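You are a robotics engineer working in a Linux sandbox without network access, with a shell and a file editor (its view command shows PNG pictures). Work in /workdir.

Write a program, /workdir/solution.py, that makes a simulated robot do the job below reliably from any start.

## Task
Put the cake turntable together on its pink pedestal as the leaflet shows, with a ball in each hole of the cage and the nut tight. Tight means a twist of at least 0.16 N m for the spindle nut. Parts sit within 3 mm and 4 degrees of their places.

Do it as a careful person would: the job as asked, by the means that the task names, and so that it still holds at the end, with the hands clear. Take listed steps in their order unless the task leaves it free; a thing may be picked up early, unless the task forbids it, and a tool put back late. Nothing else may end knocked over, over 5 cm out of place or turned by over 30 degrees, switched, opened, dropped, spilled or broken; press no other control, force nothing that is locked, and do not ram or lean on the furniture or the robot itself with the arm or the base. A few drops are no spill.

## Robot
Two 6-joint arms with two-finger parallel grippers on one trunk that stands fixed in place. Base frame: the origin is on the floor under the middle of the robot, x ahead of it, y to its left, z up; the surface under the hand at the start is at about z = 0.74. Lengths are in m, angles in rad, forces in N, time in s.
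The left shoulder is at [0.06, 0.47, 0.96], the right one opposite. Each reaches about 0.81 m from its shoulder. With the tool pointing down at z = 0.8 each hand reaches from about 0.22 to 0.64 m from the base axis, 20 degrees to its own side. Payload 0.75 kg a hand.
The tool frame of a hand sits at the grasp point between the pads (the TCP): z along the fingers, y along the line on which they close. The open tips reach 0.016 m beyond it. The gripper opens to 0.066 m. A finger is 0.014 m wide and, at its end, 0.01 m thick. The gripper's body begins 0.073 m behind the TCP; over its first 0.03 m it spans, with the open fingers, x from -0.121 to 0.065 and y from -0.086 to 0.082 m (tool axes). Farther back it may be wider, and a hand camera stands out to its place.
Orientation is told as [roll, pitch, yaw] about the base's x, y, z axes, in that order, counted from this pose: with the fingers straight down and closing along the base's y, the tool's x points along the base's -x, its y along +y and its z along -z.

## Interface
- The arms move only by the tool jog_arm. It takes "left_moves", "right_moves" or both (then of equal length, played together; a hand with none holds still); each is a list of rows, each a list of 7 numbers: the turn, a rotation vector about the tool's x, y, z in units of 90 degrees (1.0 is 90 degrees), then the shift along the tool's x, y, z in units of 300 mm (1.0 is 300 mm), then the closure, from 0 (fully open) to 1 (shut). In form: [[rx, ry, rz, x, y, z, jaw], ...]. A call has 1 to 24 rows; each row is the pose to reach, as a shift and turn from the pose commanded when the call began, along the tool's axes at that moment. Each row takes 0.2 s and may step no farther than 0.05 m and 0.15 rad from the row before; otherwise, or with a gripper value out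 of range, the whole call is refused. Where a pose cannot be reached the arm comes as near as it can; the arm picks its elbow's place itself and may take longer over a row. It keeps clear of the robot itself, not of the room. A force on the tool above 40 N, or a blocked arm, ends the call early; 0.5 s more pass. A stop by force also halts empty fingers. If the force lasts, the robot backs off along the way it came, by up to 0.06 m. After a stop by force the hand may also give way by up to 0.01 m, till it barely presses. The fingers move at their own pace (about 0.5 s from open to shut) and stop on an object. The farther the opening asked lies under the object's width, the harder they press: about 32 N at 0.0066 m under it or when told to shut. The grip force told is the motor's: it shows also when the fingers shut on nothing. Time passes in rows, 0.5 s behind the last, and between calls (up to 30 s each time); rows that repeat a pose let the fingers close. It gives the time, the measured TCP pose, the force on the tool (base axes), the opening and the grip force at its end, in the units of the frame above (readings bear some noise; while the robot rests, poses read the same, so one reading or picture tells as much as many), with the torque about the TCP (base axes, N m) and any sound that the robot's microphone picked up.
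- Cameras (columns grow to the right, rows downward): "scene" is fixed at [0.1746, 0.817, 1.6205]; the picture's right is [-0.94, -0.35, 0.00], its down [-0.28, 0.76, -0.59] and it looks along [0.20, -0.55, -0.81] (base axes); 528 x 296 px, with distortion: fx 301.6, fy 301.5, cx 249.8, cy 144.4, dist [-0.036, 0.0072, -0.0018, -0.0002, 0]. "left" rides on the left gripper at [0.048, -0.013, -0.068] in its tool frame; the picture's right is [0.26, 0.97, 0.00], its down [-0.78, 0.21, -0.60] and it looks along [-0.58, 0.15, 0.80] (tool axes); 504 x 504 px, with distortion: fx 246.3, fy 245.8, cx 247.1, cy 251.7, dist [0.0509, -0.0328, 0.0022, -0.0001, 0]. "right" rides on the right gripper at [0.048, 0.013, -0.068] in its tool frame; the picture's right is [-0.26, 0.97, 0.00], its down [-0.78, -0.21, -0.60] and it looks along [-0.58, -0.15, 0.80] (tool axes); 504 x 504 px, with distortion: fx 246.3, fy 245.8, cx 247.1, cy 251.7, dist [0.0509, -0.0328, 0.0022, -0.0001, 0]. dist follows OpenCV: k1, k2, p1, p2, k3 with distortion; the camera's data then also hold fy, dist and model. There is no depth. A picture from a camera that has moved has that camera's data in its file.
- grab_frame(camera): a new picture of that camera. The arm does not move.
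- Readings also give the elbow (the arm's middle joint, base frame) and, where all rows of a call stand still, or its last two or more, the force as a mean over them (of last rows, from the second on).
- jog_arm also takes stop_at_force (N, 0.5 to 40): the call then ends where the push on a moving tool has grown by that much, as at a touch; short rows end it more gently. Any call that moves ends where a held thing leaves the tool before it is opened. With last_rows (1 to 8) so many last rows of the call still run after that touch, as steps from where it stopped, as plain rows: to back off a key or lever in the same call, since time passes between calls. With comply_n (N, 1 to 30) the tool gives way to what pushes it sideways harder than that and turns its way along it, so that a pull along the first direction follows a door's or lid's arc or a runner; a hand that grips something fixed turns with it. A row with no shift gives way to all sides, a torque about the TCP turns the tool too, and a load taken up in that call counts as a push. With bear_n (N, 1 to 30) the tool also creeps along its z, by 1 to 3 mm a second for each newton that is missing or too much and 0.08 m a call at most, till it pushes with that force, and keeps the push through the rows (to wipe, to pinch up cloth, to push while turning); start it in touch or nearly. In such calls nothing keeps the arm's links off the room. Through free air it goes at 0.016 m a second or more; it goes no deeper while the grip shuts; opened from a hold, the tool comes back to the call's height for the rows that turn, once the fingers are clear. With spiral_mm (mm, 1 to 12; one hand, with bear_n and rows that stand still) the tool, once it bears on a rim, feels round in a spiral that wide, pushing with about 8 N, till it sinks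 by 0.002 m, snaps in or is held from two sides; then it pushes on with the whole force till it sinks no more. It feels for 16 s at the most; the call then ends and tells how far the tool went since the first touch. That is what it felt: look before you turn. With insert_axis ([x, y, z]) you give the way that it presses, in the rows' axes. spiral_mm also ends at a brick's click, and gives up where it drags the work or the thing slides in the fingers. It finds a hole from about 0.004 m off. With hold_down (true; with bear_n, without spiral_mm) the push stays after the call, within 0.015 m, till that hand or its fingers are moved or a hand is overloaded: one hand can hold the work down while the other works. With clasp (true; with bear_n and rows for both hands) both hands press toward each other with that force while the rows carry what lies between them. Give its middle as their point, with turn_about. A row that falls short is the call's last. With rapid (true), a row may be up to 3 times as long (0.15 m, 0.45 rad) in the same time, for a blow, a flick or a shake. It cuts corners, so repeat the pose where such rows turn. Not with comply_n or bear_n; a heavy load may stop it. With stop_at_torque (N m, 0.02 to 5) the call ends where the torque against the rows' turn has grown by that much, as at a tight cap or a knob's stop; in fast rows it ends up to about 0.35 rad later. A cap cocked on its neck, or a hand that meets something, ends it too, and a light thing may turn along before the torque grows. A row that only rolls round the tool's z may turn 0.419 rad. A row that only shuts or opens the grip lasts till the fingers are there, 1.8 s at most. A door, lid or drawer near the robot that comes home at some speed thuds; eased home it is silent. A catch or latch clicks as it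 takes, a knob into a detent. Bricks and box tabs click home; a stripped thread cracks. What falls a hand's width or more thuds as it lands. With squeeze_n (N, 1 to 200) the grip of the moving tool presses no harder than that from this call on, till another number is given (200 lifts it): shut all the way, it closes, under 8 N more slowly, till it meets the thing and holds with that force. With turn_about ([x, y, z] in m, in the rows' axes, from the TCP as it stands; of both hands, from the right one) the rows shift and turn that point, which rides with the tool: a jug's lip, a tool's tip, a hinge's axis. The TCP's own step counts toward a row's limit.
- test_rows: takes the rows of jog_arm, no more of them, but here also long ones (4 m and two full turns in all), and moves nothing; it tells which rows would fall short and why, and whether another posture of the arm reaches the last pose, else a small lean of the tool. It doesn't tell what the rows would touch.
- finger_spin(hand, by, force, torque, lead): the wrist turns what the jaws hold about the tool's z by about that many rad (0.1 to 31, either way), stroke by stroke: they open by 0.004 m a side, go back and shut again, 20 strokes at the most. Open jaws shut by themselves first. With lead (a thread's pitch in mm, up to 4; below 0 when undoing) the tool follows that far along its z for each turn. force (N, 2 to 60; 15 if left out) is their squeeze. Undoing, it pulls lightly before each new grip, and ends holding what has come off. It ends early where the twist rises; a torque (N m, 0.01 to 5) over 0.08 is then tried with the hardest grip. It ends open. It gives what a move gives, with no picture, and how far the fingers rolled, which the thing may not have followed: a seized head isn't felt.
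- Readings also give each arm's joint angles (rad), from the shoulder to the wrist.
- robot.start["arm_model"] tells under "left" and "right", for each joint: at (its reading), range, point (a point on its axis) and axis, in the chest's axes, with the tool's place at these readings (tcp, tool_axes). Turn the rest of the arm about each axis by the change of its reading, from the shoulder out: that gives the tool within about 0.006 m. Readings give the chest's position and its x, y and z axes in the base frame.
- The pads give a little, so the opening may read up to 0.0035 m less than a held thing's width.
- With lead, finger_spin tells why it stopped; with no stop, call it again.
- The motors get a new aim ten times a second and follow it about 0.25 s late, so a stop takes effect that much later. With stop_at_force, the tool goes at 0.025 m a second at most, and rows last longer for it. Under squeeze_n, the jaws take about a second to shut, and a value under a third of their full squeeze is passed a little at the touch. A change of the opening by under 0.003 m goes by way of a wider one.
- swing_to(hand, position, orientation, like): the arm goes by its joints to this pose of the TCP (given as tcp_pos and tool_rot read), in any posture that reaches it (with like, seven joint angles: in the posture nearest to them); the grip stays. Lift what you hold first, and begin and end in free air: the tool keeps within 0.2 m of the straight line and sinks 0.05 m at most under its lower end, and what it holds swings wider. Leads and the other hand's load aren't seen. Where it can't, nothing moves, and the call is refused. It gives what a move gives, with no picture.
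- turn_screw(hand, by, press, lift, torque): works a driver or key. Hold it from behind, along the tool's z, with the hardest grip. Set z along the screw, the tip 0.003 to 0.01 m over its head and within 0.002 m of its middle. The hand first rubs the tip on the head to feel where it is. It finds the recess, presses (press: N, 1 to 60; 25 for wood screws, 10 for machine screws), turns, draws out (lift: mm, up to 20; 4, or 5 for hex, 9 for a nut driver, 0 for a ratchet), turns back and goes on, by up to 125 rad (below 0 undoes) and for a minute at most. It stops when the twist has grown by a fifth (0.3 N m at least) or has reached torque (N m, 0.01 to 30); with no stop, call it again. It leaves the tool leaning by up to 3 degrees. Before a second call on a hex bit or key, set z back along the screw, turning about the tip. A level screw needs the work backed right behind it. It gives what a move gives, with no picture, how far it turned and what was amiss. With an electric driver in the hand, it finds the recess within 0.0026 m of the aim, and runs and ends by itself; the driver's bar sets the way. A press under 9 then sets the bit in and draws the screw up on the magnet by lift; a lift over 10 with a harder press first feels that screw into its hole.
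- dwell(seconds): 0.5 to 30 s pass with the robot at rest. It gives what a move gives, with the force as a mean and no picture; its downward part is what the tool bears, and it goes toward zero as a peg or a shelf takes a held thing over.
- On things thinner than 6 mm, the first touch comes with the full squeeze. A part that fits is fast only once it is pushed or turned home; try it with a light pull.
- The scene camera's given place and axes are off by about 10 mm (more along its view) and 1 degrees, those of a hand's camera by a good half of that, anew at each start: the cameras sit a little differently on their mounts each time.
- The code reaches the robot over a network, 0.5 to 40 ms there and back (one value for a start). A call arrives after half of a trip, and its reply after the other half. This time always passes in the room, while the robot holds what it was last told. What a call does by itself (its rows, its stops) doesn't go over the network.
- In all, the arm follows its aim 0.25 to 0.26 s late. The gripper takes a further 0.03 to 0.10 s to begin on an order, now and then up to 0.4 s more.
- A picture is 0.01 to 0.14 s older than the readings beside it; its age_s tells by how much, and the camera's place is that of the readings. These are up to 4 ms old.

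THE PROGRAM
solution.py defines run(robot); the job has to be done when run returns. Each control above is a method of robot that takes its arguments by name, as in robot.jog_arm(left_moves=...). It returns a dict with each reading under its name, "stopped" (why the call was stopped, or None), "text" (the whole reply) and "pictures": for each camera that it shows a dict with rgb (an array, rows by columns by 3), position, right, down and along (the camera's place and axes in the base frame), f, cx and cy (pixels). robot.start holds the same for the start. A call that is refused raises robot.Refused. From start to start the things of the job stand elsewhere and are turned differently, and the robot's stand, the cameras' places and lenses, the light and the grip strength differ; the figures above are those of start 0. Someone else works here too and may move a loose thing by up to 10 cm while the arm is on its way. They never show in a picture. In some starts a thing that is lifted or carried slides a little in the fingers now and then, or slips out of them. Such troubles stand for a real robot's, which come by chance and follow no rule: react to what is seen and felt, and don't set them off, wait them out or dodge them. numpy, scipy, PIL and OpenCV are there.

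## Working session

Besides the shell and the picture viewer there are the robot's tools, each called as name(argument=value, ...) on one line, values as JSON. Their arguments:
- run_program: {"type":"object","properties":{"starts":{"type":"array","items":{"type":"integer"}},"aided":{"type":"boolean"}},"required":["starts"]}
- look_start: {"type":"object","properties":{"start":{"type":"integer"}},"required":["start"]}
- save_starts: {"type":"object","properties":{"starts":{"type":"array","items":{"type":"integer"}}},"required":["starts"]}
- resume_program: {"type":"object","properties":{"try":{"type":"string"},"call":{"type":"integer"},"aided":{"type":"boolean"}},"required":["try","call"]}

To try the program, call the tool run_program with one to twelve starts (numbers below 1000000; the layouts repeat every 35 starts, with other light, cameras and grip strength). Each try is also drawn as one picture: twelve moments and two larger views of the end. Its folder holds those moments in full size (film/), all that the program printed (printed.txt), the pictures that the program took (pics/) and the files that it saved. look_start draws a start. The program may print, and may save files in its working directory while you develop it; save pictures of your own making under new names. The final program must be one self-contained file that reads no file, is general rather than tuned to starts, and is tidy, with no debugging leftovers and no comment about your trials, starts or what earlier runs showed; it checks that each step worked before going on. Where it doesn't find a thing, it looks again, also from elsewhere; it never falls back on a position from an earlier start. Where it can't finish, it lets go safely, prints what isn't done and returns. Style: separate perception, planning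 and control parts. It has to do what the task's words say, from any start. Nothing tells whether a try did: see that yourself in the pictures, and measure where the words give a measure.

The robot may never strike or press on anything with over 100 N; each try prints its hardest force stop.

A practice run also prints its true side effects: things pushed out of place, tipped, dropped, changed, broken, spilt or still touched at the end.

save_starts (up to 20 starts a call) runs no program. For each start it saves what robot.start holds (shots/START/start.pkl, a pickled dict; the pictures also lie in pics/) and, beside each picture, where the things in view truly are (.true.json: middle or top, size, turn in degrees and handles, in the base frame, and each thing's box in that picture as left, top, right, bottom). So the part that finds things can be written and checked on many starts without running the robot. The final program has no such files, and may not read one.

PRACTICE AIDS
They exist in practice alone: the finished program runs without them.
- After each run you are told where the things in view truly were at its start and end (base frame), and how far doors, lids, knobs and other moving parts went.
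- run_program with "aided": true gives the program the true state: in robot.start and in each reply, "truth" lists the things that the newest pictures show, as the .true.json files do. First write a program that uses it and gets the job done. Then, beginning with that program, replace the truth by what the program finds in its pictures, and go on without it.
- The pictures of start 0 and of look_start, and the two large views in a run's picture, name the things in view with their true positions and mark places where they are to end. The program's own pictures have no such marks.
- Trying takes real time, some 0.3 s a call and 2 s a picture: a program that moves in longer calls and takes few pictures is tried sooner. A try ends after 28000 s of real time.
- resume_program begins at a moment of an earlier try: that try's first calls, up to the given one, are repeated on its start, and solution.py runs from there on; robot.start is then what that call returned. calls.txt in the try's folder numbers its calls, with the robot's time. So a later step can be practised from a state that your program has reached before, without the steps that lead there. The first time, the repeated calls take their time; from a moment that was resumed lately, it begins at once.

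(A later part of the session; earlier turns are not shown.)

```bash
cd /workdir; cat src/a_geometry.py; cat src/c_planning.py
```

```text
"""Puts the cake turntable together: bush, cage, six balls, disc, nut and platter, in that order.

The joint readings are some degrees off, so each arm is first calibrated with its own camera. Every
part is then found by fitting its outline to the pictures, and is measured again once it is held.

Parts of this file: geometry, perception, planning, control, and the job itself.
Poses are 4 x 4 matrices in the base frame; lengths are in m and angles in rad.
"""
import copy
import functools
import itertools
from dataclasses import dataclass

import cv2
import numpy as np
from scipy.optimize import least_squares
from scipy.spatial.transform import Rotation

# ======================================================================================================
# Geometry
# ======================================================================================================

TABLE = 0.740
STAND = np.array([0.168, 0.62, 0.88])  # the front, side and top of the robot's own stand
DOWN = np.diag([-1.0, 1.0, -1.0])
UP = np.array([0.0, 0.0, 1.0])
norm = np.linalg.norm
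inv = np.linalg.inv


class Trouble(Exception):
    """A step could not be done."""


def rot_y(angle):
    c, s = np.cos(angle), np.sin(angle)
    return np.array([[c, 0, s], [0, 1, 0], [-s, 0, c]])


def rot_z(angle):
    c, s = np.cos(angle), np.sin(angle)
    return np.array([[c, -s, 0], [s, c, 0], [0, 0, 1]])


def pose(position=(0, 0, 0), rotation=np.eye(3)):
    matrix = np.eye(4)
    matrix[:3, :3], matrix[:3, 3] = rotation, position
    return matrix


def twist(six):
    """The pose made of a shift and a rotation vector."""
    return pose(six[:3], cv2.Rodrigues(np.array(six[3:6], float))[0])


def untwist(matrix):
    return np.r_[matrix[:3, 3], Rotation.from_matrix(matrix[:3, :3]).as_rotvec()]


def apply(matrix, points):
    return np.asarray(points) @ matrix[:3, :3].T + matrix[:3, 3]


def shifted(matrix, by):
    return pose(matrix[:3, 3] + by, matrix[:3, :3])


def attitude(heading, lean=0.0, roll=0.0):
    """A tool that points down, leaned toward the heading and then rolled about its own axis."""
    return rot_z(heading) @ rot_y(-lean) @ DOWN @ rot_z(roll)


def unit(vectors):
    return vectors / (norm(vectors, axis=-1, keepdims=True) + 1e-12)


def compass(count, first=0.0):
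    """Level unit vectors, evenly spread."""
    angles = first + np.arange(count) * 2 * np.pi / count
    return np.c_[np.cos(angles), np.sin(angles), np.zeros(count)]


class Kinematics:
    """One arm's chain, and how far its true joint angles lie from the ones it reports."""

    UPPER, FORE, HAND = np.array([0.0595, 0.0, 0.3]), 0.3, 0.1997
    LOW = np.array([-2.9, -1.7, 0.5, -2.9, 0.15, -2.9])
    HIGH = np.array([2.9, 1.17, 3.0, 2.9, 2.1, 2.9])

    def __init__(self, shoulder, sign):
        self.shoulder, self.sign = np.array(shoulder, float), sign
        self.errors = np.zeros(12)  # six joint offsets, three kinds of give, a shift of the shoulder
        self.snags = []  # poses on the way to which the hand has met something

    def forward(self, joints):
        rotation = rot_z(self.sign * joints[0]) @ rot_y(joints[1])
        elbow = self.shoulder + rotation @ self.UPPER
        rotation = rotation @ rot_y(joints[2])
        wrist = elbow + self.FORE * rotation[:, 2]
        rotation = rotation @ rot_z(self.sign * joints[3]) @ rot_y(joints[4]) @ rot_z(self.sign * joints[5])
        return pose(wrist + self.HAND * rotation[:, 2], rotation)

    def inverse(self, tool):
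        """Joint angles with the elbow up and the wrist bent forward, or None beyond the reach."""
        wrist = tool[:3, 3] - self.HAND * tool[:3, 2] - self.shoulder
        upper, crank = norm(self.UPPER), np.arctan2(self.UPPER[0], self.UPPER[2])
        cosine = (wrist @ wrist - upper ** 2 - self.FORE ** 2) / (2 * upper * self.FORE)
        if abs(cosine) > 1:
            return None
        bend, waist = np.arccos(cosine), np.arctan2(wrist[1], wrist[0])
        lift = np.arctan2(norm(wrist[:2]), wrist[2]) - np.arctan2(self.FORE * np.sin(bend), upper + self.FORE * cosine)
        rest = (rot_z(waist) @ rot_y(lift + bend)).T @ tool[:3, :3]
        return np.array([self.sign * waist, lift - crank, bend + crank, self.sign * np.arctan2(rest[1, 2], rest[0, 2]),
                         np.arccos(np.clip(rest[2, 2], -1, 1)), self.sign * np.arctan2(rest[2, 1], -rest[2, 0])])

    @staticmethod
    def levers(joints):
        """How strongly the arm's own weight bears on each joint."""
        fore = joints[1] + joints[2]
        (sin_roll, sin_bend), (cos_roll, cos_bend) = np.sin(joints[3:5]), np.cos(joints[3:5])
        return np.array([0, np.sin(joints[1] + 0.2) + np.sin(fore), np.sin(fore), -np.sin(fore) * sin_bend * sin_roll,
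                         np.sin(fore) * cos_bend + np.cos(fore) * sin_bend * cos_roll, 0])

    def slip(self, joints, errors):
        """True minus reported angles: an offset of each joint, and some give under the weight."""
        return errors[:6] + errors[[6, 6, 7, 8, 8, 8]] * self.levers(joints)

    def true_pose(self, joints, errors=None):
        errors = self.errors if errors is None else errors
        return shifted(self.forward(joints + self.slip(joints, errors)), errors[9:12])

    def joints_for(self, tool):
        """The reported angles at which the tool truly stands at this pose, or None."""
        true = self.inverse(shifted(tool, -self.errors[9:]))
        if true is None:
            return None
        return true - self.slip(true - self.slip(true, self.errors), self.errors)

    def reaches(self, tool):
        joints = self.joints_for(tool)
        return joints is not None and (joints > self.LOW).all() and (joints < self.HIGH).all()

    def heading_to(self, point):
        return np.arctan2(point[1] - self.shoulder[1], point[0] - self.shoulder[0])

    def between(self, first, last, share):
        """Joint angles part of the way along a straight line of the tool."""
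        joints = first + share * (last - first)
        place = (1 - share) * self.forward(first)[:3, 3] + share * self.forward(last)[:3, 3]
        straight = self.inverse(pose(place, self.forward(joints)[:3, :3]))
        return joints if straight is None else straight


# ======================================================================================================
# Planning
# ======================================================================================================

@dataclass
class Grip:
    """How a part is taken from above: which point of its axis goes to which point between the fingers."""
    height: float
    between: tuple
    ground: float  # the face under the fingertips
    width: float
    opening: float


GRIPS = {
    PEDESTAL: Grip(0.068, (0.003, 0, FINGER_TIP), RACE, 0.010, 0.036),
    BUSH: Grip(0.022, (0.003, 0, FINGER_TIP), 0.0, 0.018, 0.040),
    CAGE: Grip(0.0095, (0.003, 0, FINGER_TIP), CAGE_PLATE, 0.0295, 0.048),
    BALL: Grip(0.011, (0.0005, 0, 0.0085), 0.0, 0.019, 0.034),  # the fingertips stay above a tray's ring seats
    DISC: Grip(0.008, (0.003, 0, FINGER_TIP), 0.0053, 0.040, 0.058),
    NUT: Grip(0.003, (0, 0, FINGER_TIP), 0.0, 0.028, 0.044),
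}
SHUT = Grip(0.0, (0, 0, FINGER_TIP), 0.0, 0.002, 0.002)  # the fingers as a pusher
LEANS = (0.0, 0.08, 0.16, 0.24, 0.32, 0.4, 0.48, 0.56, 0.64, 0.72, 0.8)
SLIDES = (0.0, -0.0035, 0.0035)  # a ball beside a tray's rim is taken off the middle of the pads
PACES = {BALL: 0.012, PLATTER: 0.02}  # these are carried more slowly than the rest
OPEN = 0.066
MOUTH = 0.0062  # how high above the race a ball is let go
UPRIGHT_REACH = 0.575  # how far from the shoulder an upright hand works with ease
STROKE, STROKES = 2.7, 12  # the wrist's roll to either side, and more strokes than the thread can take
TIGHT, FIRM = 0.33, 0.2  # N m; the nut must stand the first twist once, or the second one over four steps
OFFERING = pose([0.42, 0.0, 1.0], attitude(-np.pi / 2, np.pi / 2, -np.pi / 2))  # the left hand, held out to the right
SIDEWAYS = np.array([[0.0, 0, 1], [1, 0, 0], [0, 1, 0]])  # a level tool that points along x and closes up and down


@functools.lru_cache(64)
def finger_points(width):
    return np.array([[x, side * (width / 2 + y), FINGER_TIP - back]
                     for side in (1, -1) for back in (0, 0.01, 0.022, 0.036, 0.052, 0.07)
                     for x in np.linspace(min(-0.008, FINGER_BACK - 0.35 * back), FINGER_FRONT + 0.21 * back, 3)
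                     for y in (0.095 * back, max(0.01, 0.003 + 0.42 * back))])


def body_points():
    """Points on the fingers' rail, the housing of the camera, and the wrist."""
    rail = itertools.product((-0.035, 0, 0.035), np.linspace(-0.086, 0.086, 9), (-0.073, -0.088, -0.103))
    front = itertools.product((-0.09, -0.06, 0.05), (-0.035, -0.012, 0.012, 0.035), (-0.066, -0.1))
    ends = itertools.product((-0.121, 0.065), (-0.035, -0.012, 0.012, 0.035), np.linspace(-0.066, -0.13, 7))
    wrist = [radius * way + back * UP for way in compass(8)
             for radius, back in ((0.045, -0.14), (0.045, -0.17), (0.045, -0.2), (0.022, -0.24))]
    return np.array([*rail, *front, *ends, *wrist])


BODY = body_points()


def surface_points(shape):
    return np.array([radius * way + height * UP for radius, bottom, top in shape.bodies
                     for height in (bottom, top) for way in compass(8 + int(radius * 300))])


def clearance(points, things):
    """The least distance from the points to any of the things."""
    middle = points.mean(0)
    reach = norm(points - middle, axis=1).max() + 0.28
    return min([thing.distance(points).min() for thing in things if norm(thing.spot - middle) < reach], default=1.0)


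def from_stand(points):
    return (np.c_[points[:, 0], abs(points[:, 1:])] - STAND).max(1).min()


def headroom(points, things):
    """How far the points are from the things, the table and the robot's stand."""
    return min(clearance(points, things), points[:, 2].min() - TABLE, from_stand(points))


def kept_above(tool, opening, level):
    """The pose, raised if need be till the fingertips are clear of a level."""
    lowest = apply(tool, finger_points(opening))[:, 2].min()
    return shifted(tool, max(0, level + 0.0015 - lowest) * UP)


def grasp_pose(shape, spot, rotation):
    """The tool's pose for taking a part that stands at the spot."""
    grip = GRIPS[shape]
    tool = pose(spot + grip.height * UP - rotation @ grip.between, rotation)
    return kept_above(tool, grip.opening, spot[2] + grip.ground)


def stance_cost(chain, tool, grip, things, limit=np.inf):
    """How poor a pose is for fine work with a straight way up from it; infinite if unusable or over the limit."""
    if not chain.reaches(tool):
        return np.inf
    joints = chain.joints_for(tool)
    strain = 2 * max(0, 0.55 - joints[4]) + 4 * max(0, 0.9 - joints[2]) + 0.03 * joints[5] ** 2 + 0.1 * joints[3] ** 2
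    if strain > limit or not chain.reaches(shifted(tool, 0.016 * UP)):
        return np.inf
    housing = headroom(apply(tool, BODY), things)
    fingers = clearance(apply(tool, np.r_[finger_points(grip.opening), finger_points(grip.width)]), things)
    if fingers < -0.004 or housing < 0.002:
        return np.inf
    crowding = max(0, 1 - fingers / 0.008) ** 2 + max(0, 1 - housing / 0.025) ** 2
    crowding += 3 * norm(tool[:2, 2]) * (fingers < 0)  # only upright fingers can grip while they rest on a rim
    snags = sum(norm(untwist(inv(snag) @ tool) / np.repeat([0.03, 0.35], 3)) < 1 for snag in chain.snags)
    return crowding + strain + snags + (not chain.reaches(shifted(tool, 0.05 * UP)))


def lean_cost(lean):
    return 2.5 * lean ** 2 + 0.3 * lean


def best_grasp(chain, shape, spot, things, leans=LEANS, slides=(0.0,), slant=np.eye(4)):
    """The cost and pose of the best way to close the fingers round a part at the spot.

    The slant takes a part that stands upright there to its true pose."""
    best = (np.inf, None)
    for lean, slide, turn in itertools.product(leans, slides, np.arange(-10, 11) * np.pi / 12):
        cost = lean_cost(lean) + 30 * abs(slide)
        if cost < best[0]:
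            rotation = attitude(chain.heading_to(spot) + turn, lean)
            tool = slant @ grasp_pose(shape, spot + slide * rotation[:, 0] * [1, 1, 0], rotation)
            cost += 4 * abs(tool[2, 1])  # the fingers come straight down, so they should close along a level line
            cost += stance_cost(chain, tool, GRIPS[shape], things, best[0] - cost)
            best = (cost, tool) if cost < best[0] else best
    return best


def best_placing(chain, held, spot, grip, things):
    """The cost and tool pose for standing a round part upright on a spot; held is its pose in the hand."""
    tools = [pose(spot, rot_z(turn)) @ inv(held) for turn in np.arange(36) * np.pi / 18]
    return min(((stance_cost(chain, tool, grip, things), tool) for tool in tools), key=lambda option: option[0])


def best_righting(chain, thing, spot, things):
    """The cost and grasp for a bush on its side: leaned along it, so that the opposite lean stands it up."""
    options, grip = [(np.inf, None)], GRIPS[BUSH]
    for place in (thing.place, BUSH.turned_over(thing.place)):
        heading = np.arctan2(-place[1, 2], -place[0, 2])
        for lean, roll in itertools.product(np.arange(0.35, 0.86, 0.07), (0, np.pi)):
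            rotation = attitude(heading, lean, roll)
            tool = pose(apply(place, 0.028 * UP) - rotation @ [0, 0, 0.004], rotation)
            lowest = apply(tool, finger_points(grip.opening))[:, 2].min()
            tool = shifted(tool, (place[2, 3] - BUSH.radius + 0.001 - lowest) * UP)
            cost = stance_cost(chain, tool, grip, things)
            if np.isfinite(cost):
                blind = 2 * (roll > 0 and spot[2] > TABLE + TRAY_RIM)  # the camera would end beneath the hand
                cost += best_placing(chain, inv(tool) @ place, spot, grip, things)[0] + blind + abs(lean - 0.7) - 0.7
                options.append((cost, tool))
    return min(options, key=lambda option: option[0])


def best_transfer(chain, thing, spot, things, leans=LEANS):
    """The cost and the grasp with which one arm can take a part and stand it on the spot."""
    others = [other for other in things if other is not thing]
    if thing.lying:
        return best_righting(chain, thing, spot, others)
    if thing.shape is BALL or (thing.shape is NUT and spot[2] > TABLE + RACE):  # these need not arrive quite upright
        slides = SLIDES if thing.shape is BALL else (0.0,)
        cost, tool = best_grasp(chain, thing.shape, thing.spot, others, leans, slides)
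        return cost + best_grasp(chain, thing.shape, spot, others)[0], tool
    best, place = (np.inf, None), thing.place if thing.aslant else pose(thing.spot)
    for lean in leans:
        if lean_cost(lean) > best[0]:
            break
        cost, tool = best_grasp(chain, thing.shape, thing.spot, others, [lean], slant=place @ pose(-thing.spot))
        if tool is not None:
            cost += best_placing(chain, inv(tool) @ place, spot, GRIPS[thing.shape], others)[0]
            best = min(best, (cost, tool), key=lambda option: option[0])
    return best


def rooms_left(shape, spots, things):
    """How much room each thing leaves a part on each of the spots; the part may overhang a tray's rim."""
    return np.array([thing.distance(spots + 0.008 * UP, True) -
                     (shape.bodies[0][0] if thing.shape is TRAY else shape.radius) for thing in things])


def free_spots(shape, things):
    """Level spots among the things, and how much room a part would have on each."""
    spots = np.stack(np.meshgrid(np.arange(0.25, 0.6, 0.01), np.arange(-0.25, 0.8, 0.01), TABLE), -1).reshape(-1, 3)
    ground = [apply(thing.place, [*(TRAY_HALF * corner), 0]) for thing in things if thing.shape is TRAY
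              for corner in itertools.product((1, -1), repeat=2)] + [thing.spot for thing in things]
    hull, foot = cv2.convexHull(np.float32(ground)[:, :2].copy()), shape.bodies[0][0]
    inside = [cv2.pointPolygonTest(hull, (float(x), float(y)), True) - foot for x, y, _ in spots]
    room = np.minimum(inside, rooms_left(shape, spots, things).min(0))
    spots[:, 2] = [floor_at(spot, things) for spot in spots]
    return spots, room


def relay_spots(thing, giver, taker, things):
    """Spots where one arm can set a part down for the other, best first."""
    spots, room = free_spots(thing.shape, [other for other in things if other is not thing])
    strain = [np.maximum(norm((spots - chain.shoulder)[:, :2], axis=1) - 0.55, 0) for chain in (giver, taker)]
    costs = strain[0] + 2 * strain[1] + 2 * np.maximum(0.03 - room, 0) + 0.02 * norm(spots - thing.spot, axis=1)
    costs += (0.1 if thing.shape is BALL else 0.02) * (spots[:, 2] == TABLE)
    return [spots[index] for index in np.argsort(costs) if room[index] > 0.005][:40:8]


def free_shifts(chain, things):
    """Free shifts of the turntable, the short ones first, and how far from the shoulder each one leaves it."""
    spot = next(thing.spot for thing in things if thing.shape is PEDESTAL)
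    loose = [thing for thing in things if not thing.fitted]
    for shift in (length * way for length in (0.02, 0.035, 0.045, 0.06, 0.08) for way in compass(24)):
        passed = spot + 0.004 * UP + np.outer([0.6, 1], shift)
        if min(thing.distance(passed, True).min() for thing in loose) > PEDESTAL.radius + 0.006:
            yield shift, norm((spot + shift - chain.shoulder)[:2])


def shift_nearer(chain, spot, things):
    """How to slide the turntable if the arm cannot stand upright over it with a bent elbow; else None."""
    def cost(option):
        return option[1] + 3 * max(0, option[1] - 0.605) + 2 * max(0, norm(option[0]) - 0.035)

    distance = norm((spot - chain.shoulder)[:2])
    shift, nearer = min(free_shifts(chain, things), key=cost, default=(None, distance))
    return shift if distance > max(UPRIGHT_REACH, nearer + 0.01) else None


def shift_clear(chain, things, wanted, cost_with):
    """How to slide the turntable out of the way to a wanted thing, at a cost that depends on the others; or None."""
    options = []
    for shift, distance in free_shifts(chain, things):
        cost = 40 * max(0, norm(shift) - 0.035) + 60 * max(0, distance - UPRIGHT_REACH)
        if cost < min((option[0] for option in options), default=np.inf) and distance < 0.61:
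            moved = [Thing(thing.shape, shifted(thing.place, shift * thing.fitted), thing.fitted)
                     for thing in things if thing is not wanted]
            options.append((cost + cost_with(moved), shift))
    cost, shift = min(options, key=lambda option: option[0], default=(np.inf, None))
    return shift if np.isfinite(cost) else None


def nut_attitude(chain, spot, roll):
    """A tool that points down over the spot, as straight as the reach allows, its last joint near the given angle."""
    options = [attitude(chain.heading_to(spot), lean, chain.sign * roll) for lean in np.arange(0, 0.09, 0.01)]
    above = spot + 0.022 * UP
    return next((option for option in options if chain.reaches(grasp_pose(NUT, above, option))), options[-1])


def receiving(nut, back):
    """The right hand facing the offered nut from a distance, its fingers crosswise to those of the left one."""
    rotation = attitude(np.pi / 2, np.pi / 2, np.pi)
    return pose(apply(nut, GRIPS[NUT].height * UP), rotation) @ pose([0, 0, -FINGER_TIP - back])


def rim_grasp(spot, bearing, dip, depth):
    """The open hand round the platter's rim, the lower finger just under the skirt and in by the depth."""
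    rotation = rot_z(bearing) @ rot_y(dip) @ SIDEWAYS
    skirt = spot + rot_z(bearing) @ [RIM[0], 0, SKIRT]
    return pose(skirt - rotation @ [0.003, 0.003 - OPEN / 2, FINGER_TIP - depth], rotation)


def hanging(depth):
    """The pinched platter's pose in the hand: it droops about its skirt till it rests on the lower fingertip."""
    rotation = SIDEWAYS.T @ rot_y(np.arctan2(0.0085, depth))
    return pose([0.003, 0.001, FINGER_TIP - depth - 0.002] - rotation @ RIM, rotation)


def platter_hold(held, peg, engaged, bearing, things):
    """The tool's pose with the socket this far over a peg's top, as level as the gripper's body allows."""
    for tilt in np.arange(0, 0.45, 0.015):
        rotation = rot_z(bearing) @ rot_y(tilt)
        tool = pose(peg - engaged * (rotation[:, 2] if engaged > 0 else UP), rotation) @ inv(held)
        if headroom(apply(tool, BODY), things) > 0.006:
            return tool
    return None


def platter_lift(held, spot, bearing, things):
    """Poses that draw the platter off its post, or up from the tray, with the post's top on the socket's axis."""
    post = SOCKET_DEPTH if spot[2] > TABLE + 0.015 else 0.0
    first = max(0, TABLE + 0.026 - spot[2])
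    return [platter_hold(held, spot + post * UP, post - first - rise, bearing, things)
            for rise in (0, 0.012, 0.024, 0.045)]


def platter_release(held, hub, bearing):
    """The poses in which the hand lets the seated platter go, and in which it is out from under the skirt."""
    pinch, level = apply(held, RIM), rot_z(bearing) @ rot_y(-0.03) @ SIDEWAYS
    tool = pose(hub + (PLATTER_SEAT - HUB_TOP) * UP + rot_z(bearing) @ RIM - level @ pinch, level)
    return [tool, shifted(tool, rot_z(bearing) @ [pinch[2] - FINGER_TIP - 0.016, 0, 0])]


def sideways_cost(chain, tools, things):
    """How poor a run of sideways poses is; infinite if one of them cannot be used."""
    if any(tool is None or not chain.reaches(tool) for tool in tools):
        return np.inf
    bodies, joints = [apply(tool, BODY) for tool in tools], np.array([chain.joints_for(tool) for tool in tools])
    guard = min(from_stand(apply(chain.forward(angles), BODY)) for angles in joints)  # the robot goes by its readings
    if min(guard, *(headroom(body, things) for body in bodies)) < 0.004:
        return np.inf
    strain = np.maximum(0.5 - np.minimum(joints - chain.LOW, chain.HIGH - joints), 0).max(0).sum()
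    raised = [thing for thing in things if thing.shape is not TRAY]
    return strain + max(0, 1 - min(guard, *(clearance(body, raised) for body in bodies)) / 0.04) ** 2


def best_platter_placing(chain, held, hub, side, things):
    """The cost and bearing for lowering the platter on the hub, the hand coming from the given side."""
    options = []
    for bearing in chain.heading_to(hub) + side * np.arange(0.3, 2.0, 0.1):
        tools = [platter_hold(held, hub, engaged, bearing, things) for engaged in (-0.04, HUB_TOP - PLATTER_SEAT)]
        if tools[1] is not None:
            tilt = np.arccos(min(1, (tools[1] @ held)[2, 2]))
            tools += platter_release(held, hub, bearing)
            options.append((sideways_cost(chain, tools, things) + 3 * tilt, bearing))
    return min(options, default=(np.inf, 0.0))


def rim_way(spot, bearing, dip, depth, things):
    """The hand's way to the platter's rim, and with the platter on into free air."""
    tool = rim_grasp(spot, bearing, dip, depth)
    return [tool @ pose([0, 0, -depth - 0.02]), tool, *platter_lift(hanging(depth), spot, bearing, things)]


def best_rim_way(chain, spot, side, dip, depth, things):
    """The cost and bearing of the best way to the rim of a platter on the spot, from the given side."""
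    options = [(np.inf, 0.0)]
    for bearing in chain.heading_to(spot) + side * np.arange(0.5, 1.9, 0.15):
        tool = rim_grasp(spot, bearing, dip, depth)
        ends = [tool, tool @ pose([0, 0, -depth - 0.02])]
        fingers = min(clearance(apply(end, finger_points(OPEN)), things) for end in ends)
        if fingers > 0.002 and np.isfinite(sideways_cost(chain, ends, things)):
            outlying = max(0, apply(tool, -0.2 * UP)[1] - spot[1] - 0.15)
            way = rim_way(spot, bearing, dip, depth, things)
            options.append((sideways_cost(chain, way, things) + 3 * outlying, bearing))
    return min(options)


def best_rim_grasp(chain, spot, hub, gap, things):
    """The side, bearing, dip and depth of the best pinch on the platter, given the gap under its skirt; or None.

    The deeper the pinch, the less the platter droops."""
    options = []
    for side in (1, -1):
        later, _ = best_platter_placing(chain, hanging(0.025), hub, side, things)
        for dip in np.arange(0.25, 0.62, 0.05):
            depth = min(0.042, (gap - 0.002 - 0.013 * np.cos(dip)) / np.sin(dip))
            cost, bearing = best_rim_way(chain, spot, side, dip, depth, things)
            options.append((later + cost + dip - 30 * depth, side, bearing, dip, depth))
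    cost, *grasp = min(options)
    return grasp if np.isfinite(cost) else None


def best_push(chain, platter, spot, things):
    """The cost and the first and last pose of the shut fingers that push the platter to a spot by its rim."""
    middle = apply(platter.place, SKIRT * UP)
    way, best = unit((spot - middle) * [1, 1, 0]), (np.inf, None, None)
    tips = np.linspace(middle - 0.14 * way, spot - 0.12 * way, 4) * [1, 1, 0] + (TABLE + TRAY_RIM + 0.007) * UP
    for lean, turn in itertools.product(LEANS[:6:2], np.arange(-4, 5) * np.pi / 6):
        rotation = attitude(chain.heading_to(tips[0]) + turn, lean)
        tools, cost = [pose(tip - FINGER_TIP * rotation[:, 2], rotation) for tip in tips], lean_cost(lean)
        for tool, obstacles in zip(tools, ([platter, *things], things, things, things)):
            cost += stance_cost(chain, tool, SHUT, obstacles, 2 * (best[0] - cost)) / 2 if cost < best[0] else np.inf
        best = (cost, tools[0], tools[-1]) if cost < best[0] else best
    return best


def jostling(platter, spot, things):
    """How far the platter would push any thing on its way to a spot; while it leans, its low edge meets a tray."""
    rooms = rooms_left(PLATTER, np.linspace(np.r_[platter.spot[:2], TABLE], spot, 24), things)
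    skirt = (PLATTER.radius - PLATTER.bodies[0][0]) * platter.aslant
    needed = np.array([skirt * (thing.shape is TRAY) for thing in things])
    return (np.minimum(rooms[:, 0], needed) - rooms.min(1)).max(initial=0)


def best_shove(chains, platter, hub, things):
    """Which chain pushes the platter, from and to which pose, till it stands level where the first one can pinch it."""
    spots, room = free_spots(PLATTER, things)
    costs, options = 30 * np.maximum(0.03 - room, 0) + 8 * norm((spots - platter.spot)[:, :2], axis=1), []
    for index in [index for index in np.argsort(costs) if room[index] > 0.008 and costs[index] < 2.4][::2]:
        jostle = jostling(platter, spots[index], things)
        for chain in chains if jostle < 0.028 else ():
            cost, *tools = best_push(chain, platter, spots[index], things)
            options.append((cost + costs[index] + 80 * jostle, spots[index], chain, *tools))
    for cost, spot, *shove in sorted(options, key=lambda option: option[0]):
        if np.isfinite(cost) and best_rim_grasp(chains[0], spot, hub, SKIRT, things):
            return shove
    raise Trouble("there is no room to take the platter by its rim")


def parking(chain, origin, side, dip, depth, things):
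    """A free spot for the pinched platter, well away from its origin, and the hand's way there."""
    spots, room = free_spots(PLATTER, things)
    costs = 30 * np.maximum(0.02 - room, 0) + 10 * abs(norm(spots - origin, axis=1) - 0.23)
    options = [(*best_rim_way(chain, spots[index], side, dip, depth, things), index)
               for index in [index for index in np.argsort(costs) if room[index] > 0.006][:150:5]]
    cost, bearing, index = min(options, key=lambda option: option[0] + costs[option[2]], default=(np.inf, 0, 0))
    if not np.isfinite(cost):
        raise Trouble("there is no room to set the platter aside")
    return spots[index], rim_way(spots[index], bearing, dip, depth, things)


def within_reach(chain, tool):
    """The pose itself, or the nearest one toward the shoulder that the arm reaches."""
    inward = unit((chain.shoulder - tool[:3, 3]) * [1, 1, 0])
    options = (shifted(tool, way * inward) for way in np.arange(0, 0.2, 0.005))
    return next((option for option in options if chain.reaches(option)), tool)


def route(chain, start, end, points, things):
    """Poses that lead up, across and down to the end, as low as keeps the points clear of everything."""
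    best = (-np.inf, [end])
    for direct, inward, rise in itertools.product((False, True), (0.0, 0.08, -0.06), (0.0, 0.025, 0.05, 0.08, 0.12)):
        level = max(start[2, 3], end[2, 3]) + rise
        corners = [within_reach(chain, shifted(tool, [-inward, 0, level - tool[2, 3]])) for tool in (start, end)]
        corners[0] = start if direct else corners[0]
        if not all(corner is start or chain.reaches(corner) for corner in corners):
            continue
        first, last = map(chain.joints_for, corners)
        count = 3 + int(norm(end[:3, 3] - start[:3, 3]) / 0.015 + abs(last - first).max() / 0.12)
        passed = [chain.true_pose(chain.between(first, last, share)) for share in np.linspace(0, 1, count)]
        room = min(headroom(apply(tool, points), things) for tool in passed)
        way = [corner for corner, tool in zip(corners, (start, end)) if norm(corner - tool) > 0.003] + [end]
        if room > 0.016:
            return way
        best = max(best, (room, way), key=lambda option: option[0])
    if best[0] < 0:
        raise Trouble("there is no clear way for the hand")
    return best[1]


def viewpoint(chain, target, turn=0.0, lean=0.0, distance=0.17):
    """A pose in which the tool points at the target from a distance, leaned more if the reach asks it."""
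    for more in np.arange(0, 0.7, 0.07):
        rotation = rot_z(chain.heading_to(target)) @ rot_y(-more) @ attitude(turn, lean)
        tool = pose(target - distance * rotation[:, 2], rotation)
        if chain.reaches(tool):
            return tool
    return None
```

```bash
cd /workdir; sed -n 1,380p src/d_control.py
```

```text
# ======================================================================================================
# Control
# ======================================================================================================

class Arm:
    """Moves one arm to true poses in spite of its soft, sticking joints."""

    SAG = np.array([0, 0.0125, 0.007, 0.015, 0.007, 0])  # how far each joint hangs under its aim, per lever
    PLAY = np.array([0.002, 0.013, 0.007, 0.003, 0.006, 0.003])  # how far each joint trails by friction
    ROLL_STIFFNESS = 7.5  # N m per rad
    CONTACT = 15  # N; a push from below that the joints' friction does not explain

    def __init__(self, robot, hand):
        self.robot, self.hand = robot, hand
        model = robot.start["arm_model"][hand]
        self.chain = Kinematics(np.add(robot.start["chest position"], model["point"][1]), model["axis"][0][2])
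        self.jaw, self.trim, self.side, self.anchored = 0.0, np.zeros(6), np.zeros(6), False
        self.read(robot.start)
        self.goal = self.aim = self.joints
        self.camera = Camera(robot.start["pictures"][hand], self.chain, self.joints)

    def read(self, reply):
        self.reply = reply
        self.joints = np.delete(reply[self.hand + "_joint angles"], 2)
        self.width = reply[self.hand + "_width"]

    @property
    def tool(self):
        return self.chain.true_pose(self.joints)

    def aim_for(self, joints):
        return joints - self.SAG * self.chain.levers(joints) + self.PLAY * self.side - self.trim

    def anchor(self):
        """Rows count from the motors' aim, so this gives them an aim that is known outright."""
        self.goal, self.side = self.joints, np.zeros(6)
        lifted = np.clip(self.joints + [0, -0.02, 0.02, 0, 0, 0], self.chain.LOW + 0.02, self.chain.HIGH - 0.02)
        aim = self.chain.forward(self.aim_for(lifted))
        angles = Rotation.from_matrix(aim[:3, :3] @ DOWN).as_euler("xyz")
        self.read(self.robot.swing_to(hand=self.hand, position=aim[:3, 3].tolist(), orientation=angles.tolist(),
                                      like=list(self.reply[self.hand + "_joint angles"])))
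        self.goal, self.aim, self.anchored = self.joints, self.chain.inverse(aim), True

    def follow(self, path):
        """Runs through joint angles."""
        for first in range(0, len(path), 24):
            origin, rows = inv(self.chain.forward(self.aim)), []
            lead = self.aim - self.goal
            for joints in path[first:first + 24]:
                self.side = np.clip(self.side + (joints - self.goal) / 0.001, -1, 1)
                lead += np.clip(0.6 * (self.aim_for(joints) - joints - lead), -0.012, 0.012)
                self.goal, self.aim = joints, joints + lead
                step = untwist(origin @ self.chain.forward(self.aim))
                rows.append([*map(float, step[3:] / (np.pi / 2)), *map(float, step[:3] / 0.3), self.jaw])
            self.jog(rows)

    def jog(self, rows):
        """Sends the rows. If the arm stops short, they count from where it stands from then on."""
        try:
            self.read(self.robot.jog_arm(**{self.hand + "_moves": rows}))
            reasons = [text for key, text in self.reply.items() if text and (key == "stopped" or "out of reach" in key)]
        except self.robot.Refused as refusal:
            reasons = [refusal]
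        if reasons:
            self.goal, self.aim, self.anchored = self.joints, self.joints + self.aim - self.goal, False
            raise Trouble(f"the {self.hand} arm stopped short ({reasons[0]})")

    def line(self, first, last, pace):
        """Joint angles of the rows along a straight line; it starts and ends slowly."""
        tools = [self.chain.forward(self.chain.between(first, last, share)) for share in np.linspace(0, 1, 5)]
        ways = 4 * np.array([untwist(inv(before) @ after) for before, after in zip(tools, tools[1:])])
        turn = max(norm(ways[:, 3:], axis=1).max(), 0.8 * abs(last - first)[3:].sum())
        count = int(np.ceil(max(norm(ways[0, :3]) / pace, turn / min(0.095, 6 * pace)))) + 2
        steps = np.minimum(1, np.minimum(np.arange(1, count + 1) / 2, np.arange(count, 0, -1) ** 2 / 6))
        return [self.chain.between(first, last, share) for share in np.cumsum(steps) / steps.sum()]

    def move(self, *tools, pace=0.03):
        """Goes through the poses along straight lines, at about this distance a row."""
        path = [self.goal]
        for tool in tools:
            joints = self.chain.joints_for(tool)
            if joints is None:
                raise Trouble(f"the {self.hand} hand does not reach there")
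            path += self.line(path[-1], joints, pace)
        self.follow(path[1:])

    def learn(self):
        """Makes up from now on for what the joints fall short of; only for use in free air."""
        miss = self.joints - self.goal
        self.trim = self.trim + 0.65 * miss * (abs(miss) > 0.0007)

    def set_opening(self, width):
        self.jaw = float(np.clip(1 - width / OPEN, 0, 1))
        self.jog([[0, 0, 0, 0, 0, 0, self.jaw]] * 4)

    def close_on(self, shape):
        """Shuts the fingers; unless they stop at the part's width, opens them again and returns False."""
        self.set_opening(0)
        holds = -0.0045 < self.width - GRIPS[shape].width < 0.0008
        if not holds:
            self.set_opening(GRIPS[shape].opening)
        return holds

    def roll(self, angle):
        """Turns the last joint alone to an angle."""
        turn = angle - self.goal[5]
        shares = np.linspace(0, 1, int(abs(turn) / 0.4) + 2)[1:]
        self.goal, self.aim = (joints + turn * np.eye(6)[5] for joints in (self.goal, self.aim))
        self.jog([[0, 0, float(self.chain.sign * turn * share / (np.pi / 2)), 0, 0, 0, self.jaw] for share in shares])

    def nudge(self, by):
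        """Shifts the motors' aim and changes nothing else."""
        before = self.chain.forward(self.aim)
        aim = self.chain.inverse(shifted(before, by))
        self.goal, self.aim = self.goal + aim - self.aim, aim
        self.jog([[0, 0, 0, *map(float, by @ before[:3, :3] / 0.3), self.jaw]] * 2)

    @property
    def wind_up(self):
        """The twist with which the last joint strains toward smaller angles, its own friction included."""
        return self.ROLL_STIFFNESS * (self.joints[5] - self.aim[5])

    def look(self):
        return Picture(self.camera, self.robot.grab_frame(camera=self.hand)["pictures"][self.hand], self.width)

    def above(self, tool):
        """How far the hand stands above a pose."""
        return self.tool[2, 3] - tool[2, 3]

    def lower(self, tool, heights, free=True):
        """Sinks in stages to these heights above the pose; False as soon as something holds it up.

        The joints keep their direction on the way down, so the hand runs far more truly than it can be
        shifted. In free air each stage makes up for the miss of the one before."""
        for height in heights:
            way = abs(self.above(tool) - height)
            self.move(shifted(tool, height * UP), pace=np.clip(way / 3, 0.002, 0.008))
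            felt = self.reply[self.hand + "_wrist_force"][2] > self.CONTACT
            if self.above(tool) - height > (0.0015 if felt else 0.0075 if free else 0.0055):
                return False
            if free:
                self.learn()
        return True

    def settle(self, tool, heights, tolerance):
        """Sinks to the pose, and anew while the joints stick too far off it; False if something holds the hand up."""
        short = 0
        for attempt in range(6):
            if not self.lower(tool, heights):
                return False
            miss = self.tool[:3, 3] - tool[:3, 3] - heights[-1] * UP
            short += miss[2] > 0.0046
            if norm(miss / tolerance) < 1 + 0.15 * attempt or short == 2:
                break
            self.move(shifted(tool, (heights[-1] + 0.016) * UP), pace=0.008)
            heights = [heights[-1] + 0.006, heights[-1]]
        return short < 2


@dataclass
class Load:
    """A part in a hand, and its pose in the tool's frame."""
    arm: Arm
    thing: Thing
    held: np.ndarray
    way: list  # the hand's way to the part and on into free air
    trail: list  # the poses through which it has been carried since

    def blocker(self):
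        return Thing(self.thing.shape, self.arm.tool @ self.held)


class Hands:
    """Moves both hands about the room, looks with them, and takes and leaves parts."""

    STANDS = {"left": [(0.38, 0.6, 0.2, -0.1), (0.55, 0.52, 0, 0), (0.38, 0.35, -0.2, -0.15),
                       (0.53, 0.25, -0.3, 0.1), (0.38, 0.1, -0.5, -0.1)],
              "right": [(0.38, -0.28, 0, -0.15), (0.55, -0.28, 0, 0), (0.5, -0.1, 0.5, 0.2), (0.36, -0.06, 0.4, -0.1)]}

    def __init__(self, robot, room):
        self.left, self.right = self.arms = [Arm(robot, hand) for hand in ("left", "right")]
        self.room, self.load, self.last_seen, self.searches = room, None, {}, 0

    # ---- moving about

    def go(self, arm, tool):
        points, pace, trail = [BODY, finger_points(arm.width)], 0.03, []
        if self.load and self.load.arm is arm:
            points.append(apply(self.load.held, surface_points(self.load.thing.shape)))
            pace, trail = PACES.get(self.load.thing.shape, pace), self.load.trail
        arm.trim = np.zeros(6)
        way = route(arm.chain, arm.tool, within_reach(arm.chain, tool), np.vstack(points), self.room.things)
        trail += [arm.tool, way[0]]
        arm.move(*way, pace=pace)
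        trail += way[1:]

    def park(self, arm):
        rest = pose([0.32, -arm.chain.sign * 0.5, 0.97], attitude(0))
        if norm(arm.tool[:3, 3] - rest[:3, 3]) > 0.03:
            self.go(arm, rest)

    def travel(self, arm, tool):
        """Takes the hand and its load through free air to a pose, the other hand out of the way."""
        other = self.right if arm is self.left else self.left
        if other.chain.sign * (tool[1, 3] - other.tool[1, 3]) < 0.36:
            self.park(other)
        self.go(arm, tool)

    def rise(self, arm, height):
        arm.trim = np.zeros(6)
        arm.move(within_reach(arm.chain, shifted(arm.chain.true_pose(arm.goal), height * UP)), pace=0.012)

    # ---- looking

    def view(self, arm, tool):
        self.travel(arm, tool)
        return arm.look()

    def sweep(self, arm, turn=0.0):
        """Pictures of the arm's half of the table, from well above everything on it."""
        return [self.view(arm, pose([x, y, 0.98], attitude(heading + turn, lean)))
                for x, y, heading, lean in self.STANDS[arm.hand]]

    def nearest_arm(self, spot):
        return min(self.arms, key=lambda arm: norm(arm.chain.shoulder - spot))

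    def views_round(self, spot, turns=(-1.2, 0, 1.2), arm=None):
        """Yields pictures of a spot from above and from several sides."""
        arm = arm or self.nearest_arm(spot)
        for turn in turns:
            tool = viewpoint(arm.chain, np.r_[spot[:2], 0.78], turn, 0.15 * abs(turn))
            if tool is not None and tool[2, 3] > 0.91 and tool[0, 3] < 0.58:
                yield self.view(arm, tool)

    def look_round(self, *where):
        return list(self.views_round(*where))

    def locate(self, shape):
        """A loose part of this kind.

        If none is known it is sought where one was last seen, then everywhere, and at last under the platter."""
        room, spot = self.room, self.last_seen.pop(shape, None)
        if spot is not None:
            room.find(shape, self.look_round(spot), (spot, 0.16), fallen=True)
        if not room.loose(shape):
            self.searches += 1
            turn = (0.0, -0.6, 0.6)[self.searches % 3]
            room.find(shape, self.sweep(self.left, turn) + self.sweep(self.right, turn), fallen=True)
        if not room.loose(shape) and self.searches == 2 and room.loose(PLATTER):
            spot = self.set_platter_aside()
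            room.find(shape, self.look_round(spot), (spot, 0.16), fallen=True)
        if not room.loose(shape):
            raise Trouble(f"no {shape.name} can be found")
        self.searches = 0
        return min(room.loose(shape), key=lambda thing: norm(thing.spot - room.on_axis(0)))

    def miss(self, thing, how="is not where it was"):
        """Notes that a thing is not where it should be, so that it will be sought."""
        if thing.shape is not PEDESTAL:
            self.room.things = self.room.besides(thing)
            self.room.false_spots.append(thing.spot)
        self.last_seen[thing.shape] = thing.spot
        raise Trouble(f"the {thing.shape.name} {how}")

    def check_stack(self, picture):
        if not self.room.refit_stack(picture, [self.load.blocker()] if self.load else []):
            self.miss(self.room.built_in(PEDESTAL))

    def check_load(self):
        """Looks how the part sits in the fingers now, and returns the picture."""
        picture = self.load.arm.look()
        held = fit_held(self.load.thing.shape, self.load.held, picture)
        self.load.held = self.load.held if held is None else held
        return picture

    # ---- taking and leaving parts

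    def reach_round(self, arm, thing, tool):
        """Brings the open fingers down round a thing, measuring it on the way; returns the corrected grasp."""
        grip = GRIPS[thing.shape]
        arm.jaw = 1 - grip.opening / OPEN
        clear = thing.shape.height - grip.height + 0.015
        self.travel(arm, shifted(tool, (clear + 0.03) * UP))
        crowded = clearance(apply(tool, finger_points(grip.opening)), self.room.besides(thing)) < 0.004
        last = [clear / 3, 0.003, 0] if crowded else [clear / 3, 0]
        for ball_range, heights, tolerance in ((0.012, [clear], 0.01), (0.0025, last, 0.0022)):
            before, aslant = thing.place, thing.aslant
            if thing.fitted:
                self.check_stack(arm.look())
            elif not self.room.refit(thing, arm.look(), ball_range=ball_range):
                self.miss(thing)
            tool = thing.place @ inv(before) @ tool if aslant else shifted(tool, thing.spot - before[:3, 3])
            if not arm.settle(tool, heights, tolerance):
                if arm.above(tool) > min(0.0068, thing.shape.height - grip.height - 0.0027):
                    arm.chain.snags.append(tool)
                    raise Trouble(f"the fingers met something beside the {thing.shape.name}")
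                arm.trim = np.zeros(6)  # the fingers rest on something, but reach far enough down the part
                arm.move(shifted(tool, max(0, arm.above(tool) - 0.003) * UP), pace=0.003)
        return tool

    def take(self, arm, thing, tool, lift=0.04):
        tool = self.reach_round(arm, thing, tool)
        if not arm.close_on(thing.shape):
            self.miss(thing)
        held = inv(arm.tool) @ thing.place
        held = thing.shape.turned_over(held) if held[2, 2] > 0 else held
        self.room.things.remove(thing)
        over = within_reach(arm.chain, shifted(tool, 0.04 * UP))
        self.load = Load(arm, thing, shifted(held, [0, -held[1, 3], 0]), [over, tool, over], [])
        arm.move(within_reach(arm.chain, shifted(tool, lift * UP)), pace=0.3 * lift)

    def slide_stack(self, shift):
        """Draws the turntable over the table by its topmost narrow part."""
        arm, room = self.left, self.room
        handle = next(filter(None, map(room.built_in, (NUT, DISC, BUSH, PEDESTAL))))
        _, tool = best_grasp(arm.chain, handle.shape, handle.spot, room.besides(handle))
        if tool is None:
            raise Trouble("the hand cannot take hold of the turntable")
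        tool = self.reach_round(arm, handle, tool)
        if not arm.close_on(handle.shape):
            self.miss(room.built_in(PEDESTAL))
        start = arm.tool
        arm.move(shifted(tool, shift), pace=0.003)
        arm.move(arm.tool, pace=0.003)
        room.move_stack(room.on_axis(0) + (arm.tool - start)[:3, 3] * [1, 1, 0])
        arm.set_opening(GRIPS[handle.shape].opening)
        self.rise(arm, 0.08)
        self.check_stack(arm.look())

    def bring_stack_nearer(self):
        shift = shift_nearer(self.left.chain, self.room.on_axis(0), self.room.things)
        if shift is not None:
            self.slide_stack(shift)

    def shove(self, thing, arm, start, end):
        """Pushes a thing with the shut fingers; it has to be sought anew afterwards."""
        arm.jaw = 1 - SHUT.opening / OPEN
        self.travel(arm, shifted(start, 0.03 * UP))
        arm.lower(start, [0.01, 0])
        arm.move(end, pace=0.003)
        self.rise(arm, 0.05)
        arm.jaw = 1 - GRIPS[NUT].opening / OPEN
        self.room.things, self.last_seen[thing.shape] = self.room.besides(thing), thing.spot + (end - start)[:3, 3]

    def tip_over(self, nut):
        """Pushes a nut that stands on its edge over on to its face."""
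        others, middle = self.room.besides(nut), apply(nut.place, NUT.height / 2 * UP)
        way = max(nut.place[:3, 2], -nut.place[:3, 2], key=lambda way: clearance(middle[None] + 0.03 * way, others))
        _, tool, arm = min(((*best_grasp(arm.chain, BALL, middle - 0.03 * way + 0.002 * UP, others), arm)
                            for arm in self.arms), key=lambda plan: plan[0])
        if tool is None:
            raise Trouble("no hand can tip the nut over")
        self.shove(nut, arm, tool, shifted(tool, 0.03 * way))

    def let_go(self, place, opening, fitted):
        arm, thing = self.load.arm, self.load.thing
        self.load, thing.place, thing.fitted = None, place, fitted
        self.room.things.append(thing)
        arm.set_opening(opening)

    def leave(self, spot, fitted):
        """Lets the load go where it stands, and draws the hand up."""
        arm = self.load.arm
        self.let_go(pose(spot), GRIPS[self.load.thing.shape].opening, fitted)
        self.rise(arm, 0.045)

    def put_back(self):
        """Returns the load to where it was taken, by the way that it came."""
        arm, thing, (away, *way) = self.load.arm, self.load.thing, self.load.way
        arm.move(*self.load.trail[::-1], way[-1], pace=0.02)
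        self.load.trail = []
        arm.move(*way[-2::-1], pace=0.005)
        self.let_go(thing.place, GRIPS[thing.shape].opening if thing.shape in GRIPS else OPEN, thing.fitted)
        arm.move(away, pace=0.008)

    def fetch(self, shape, spot, arms=None, leans=LEANS):
        """Gets a part into the hand that can best bring it to a spot on the turntable, by a relay if need be."""
        arms = arms or self.arms
```

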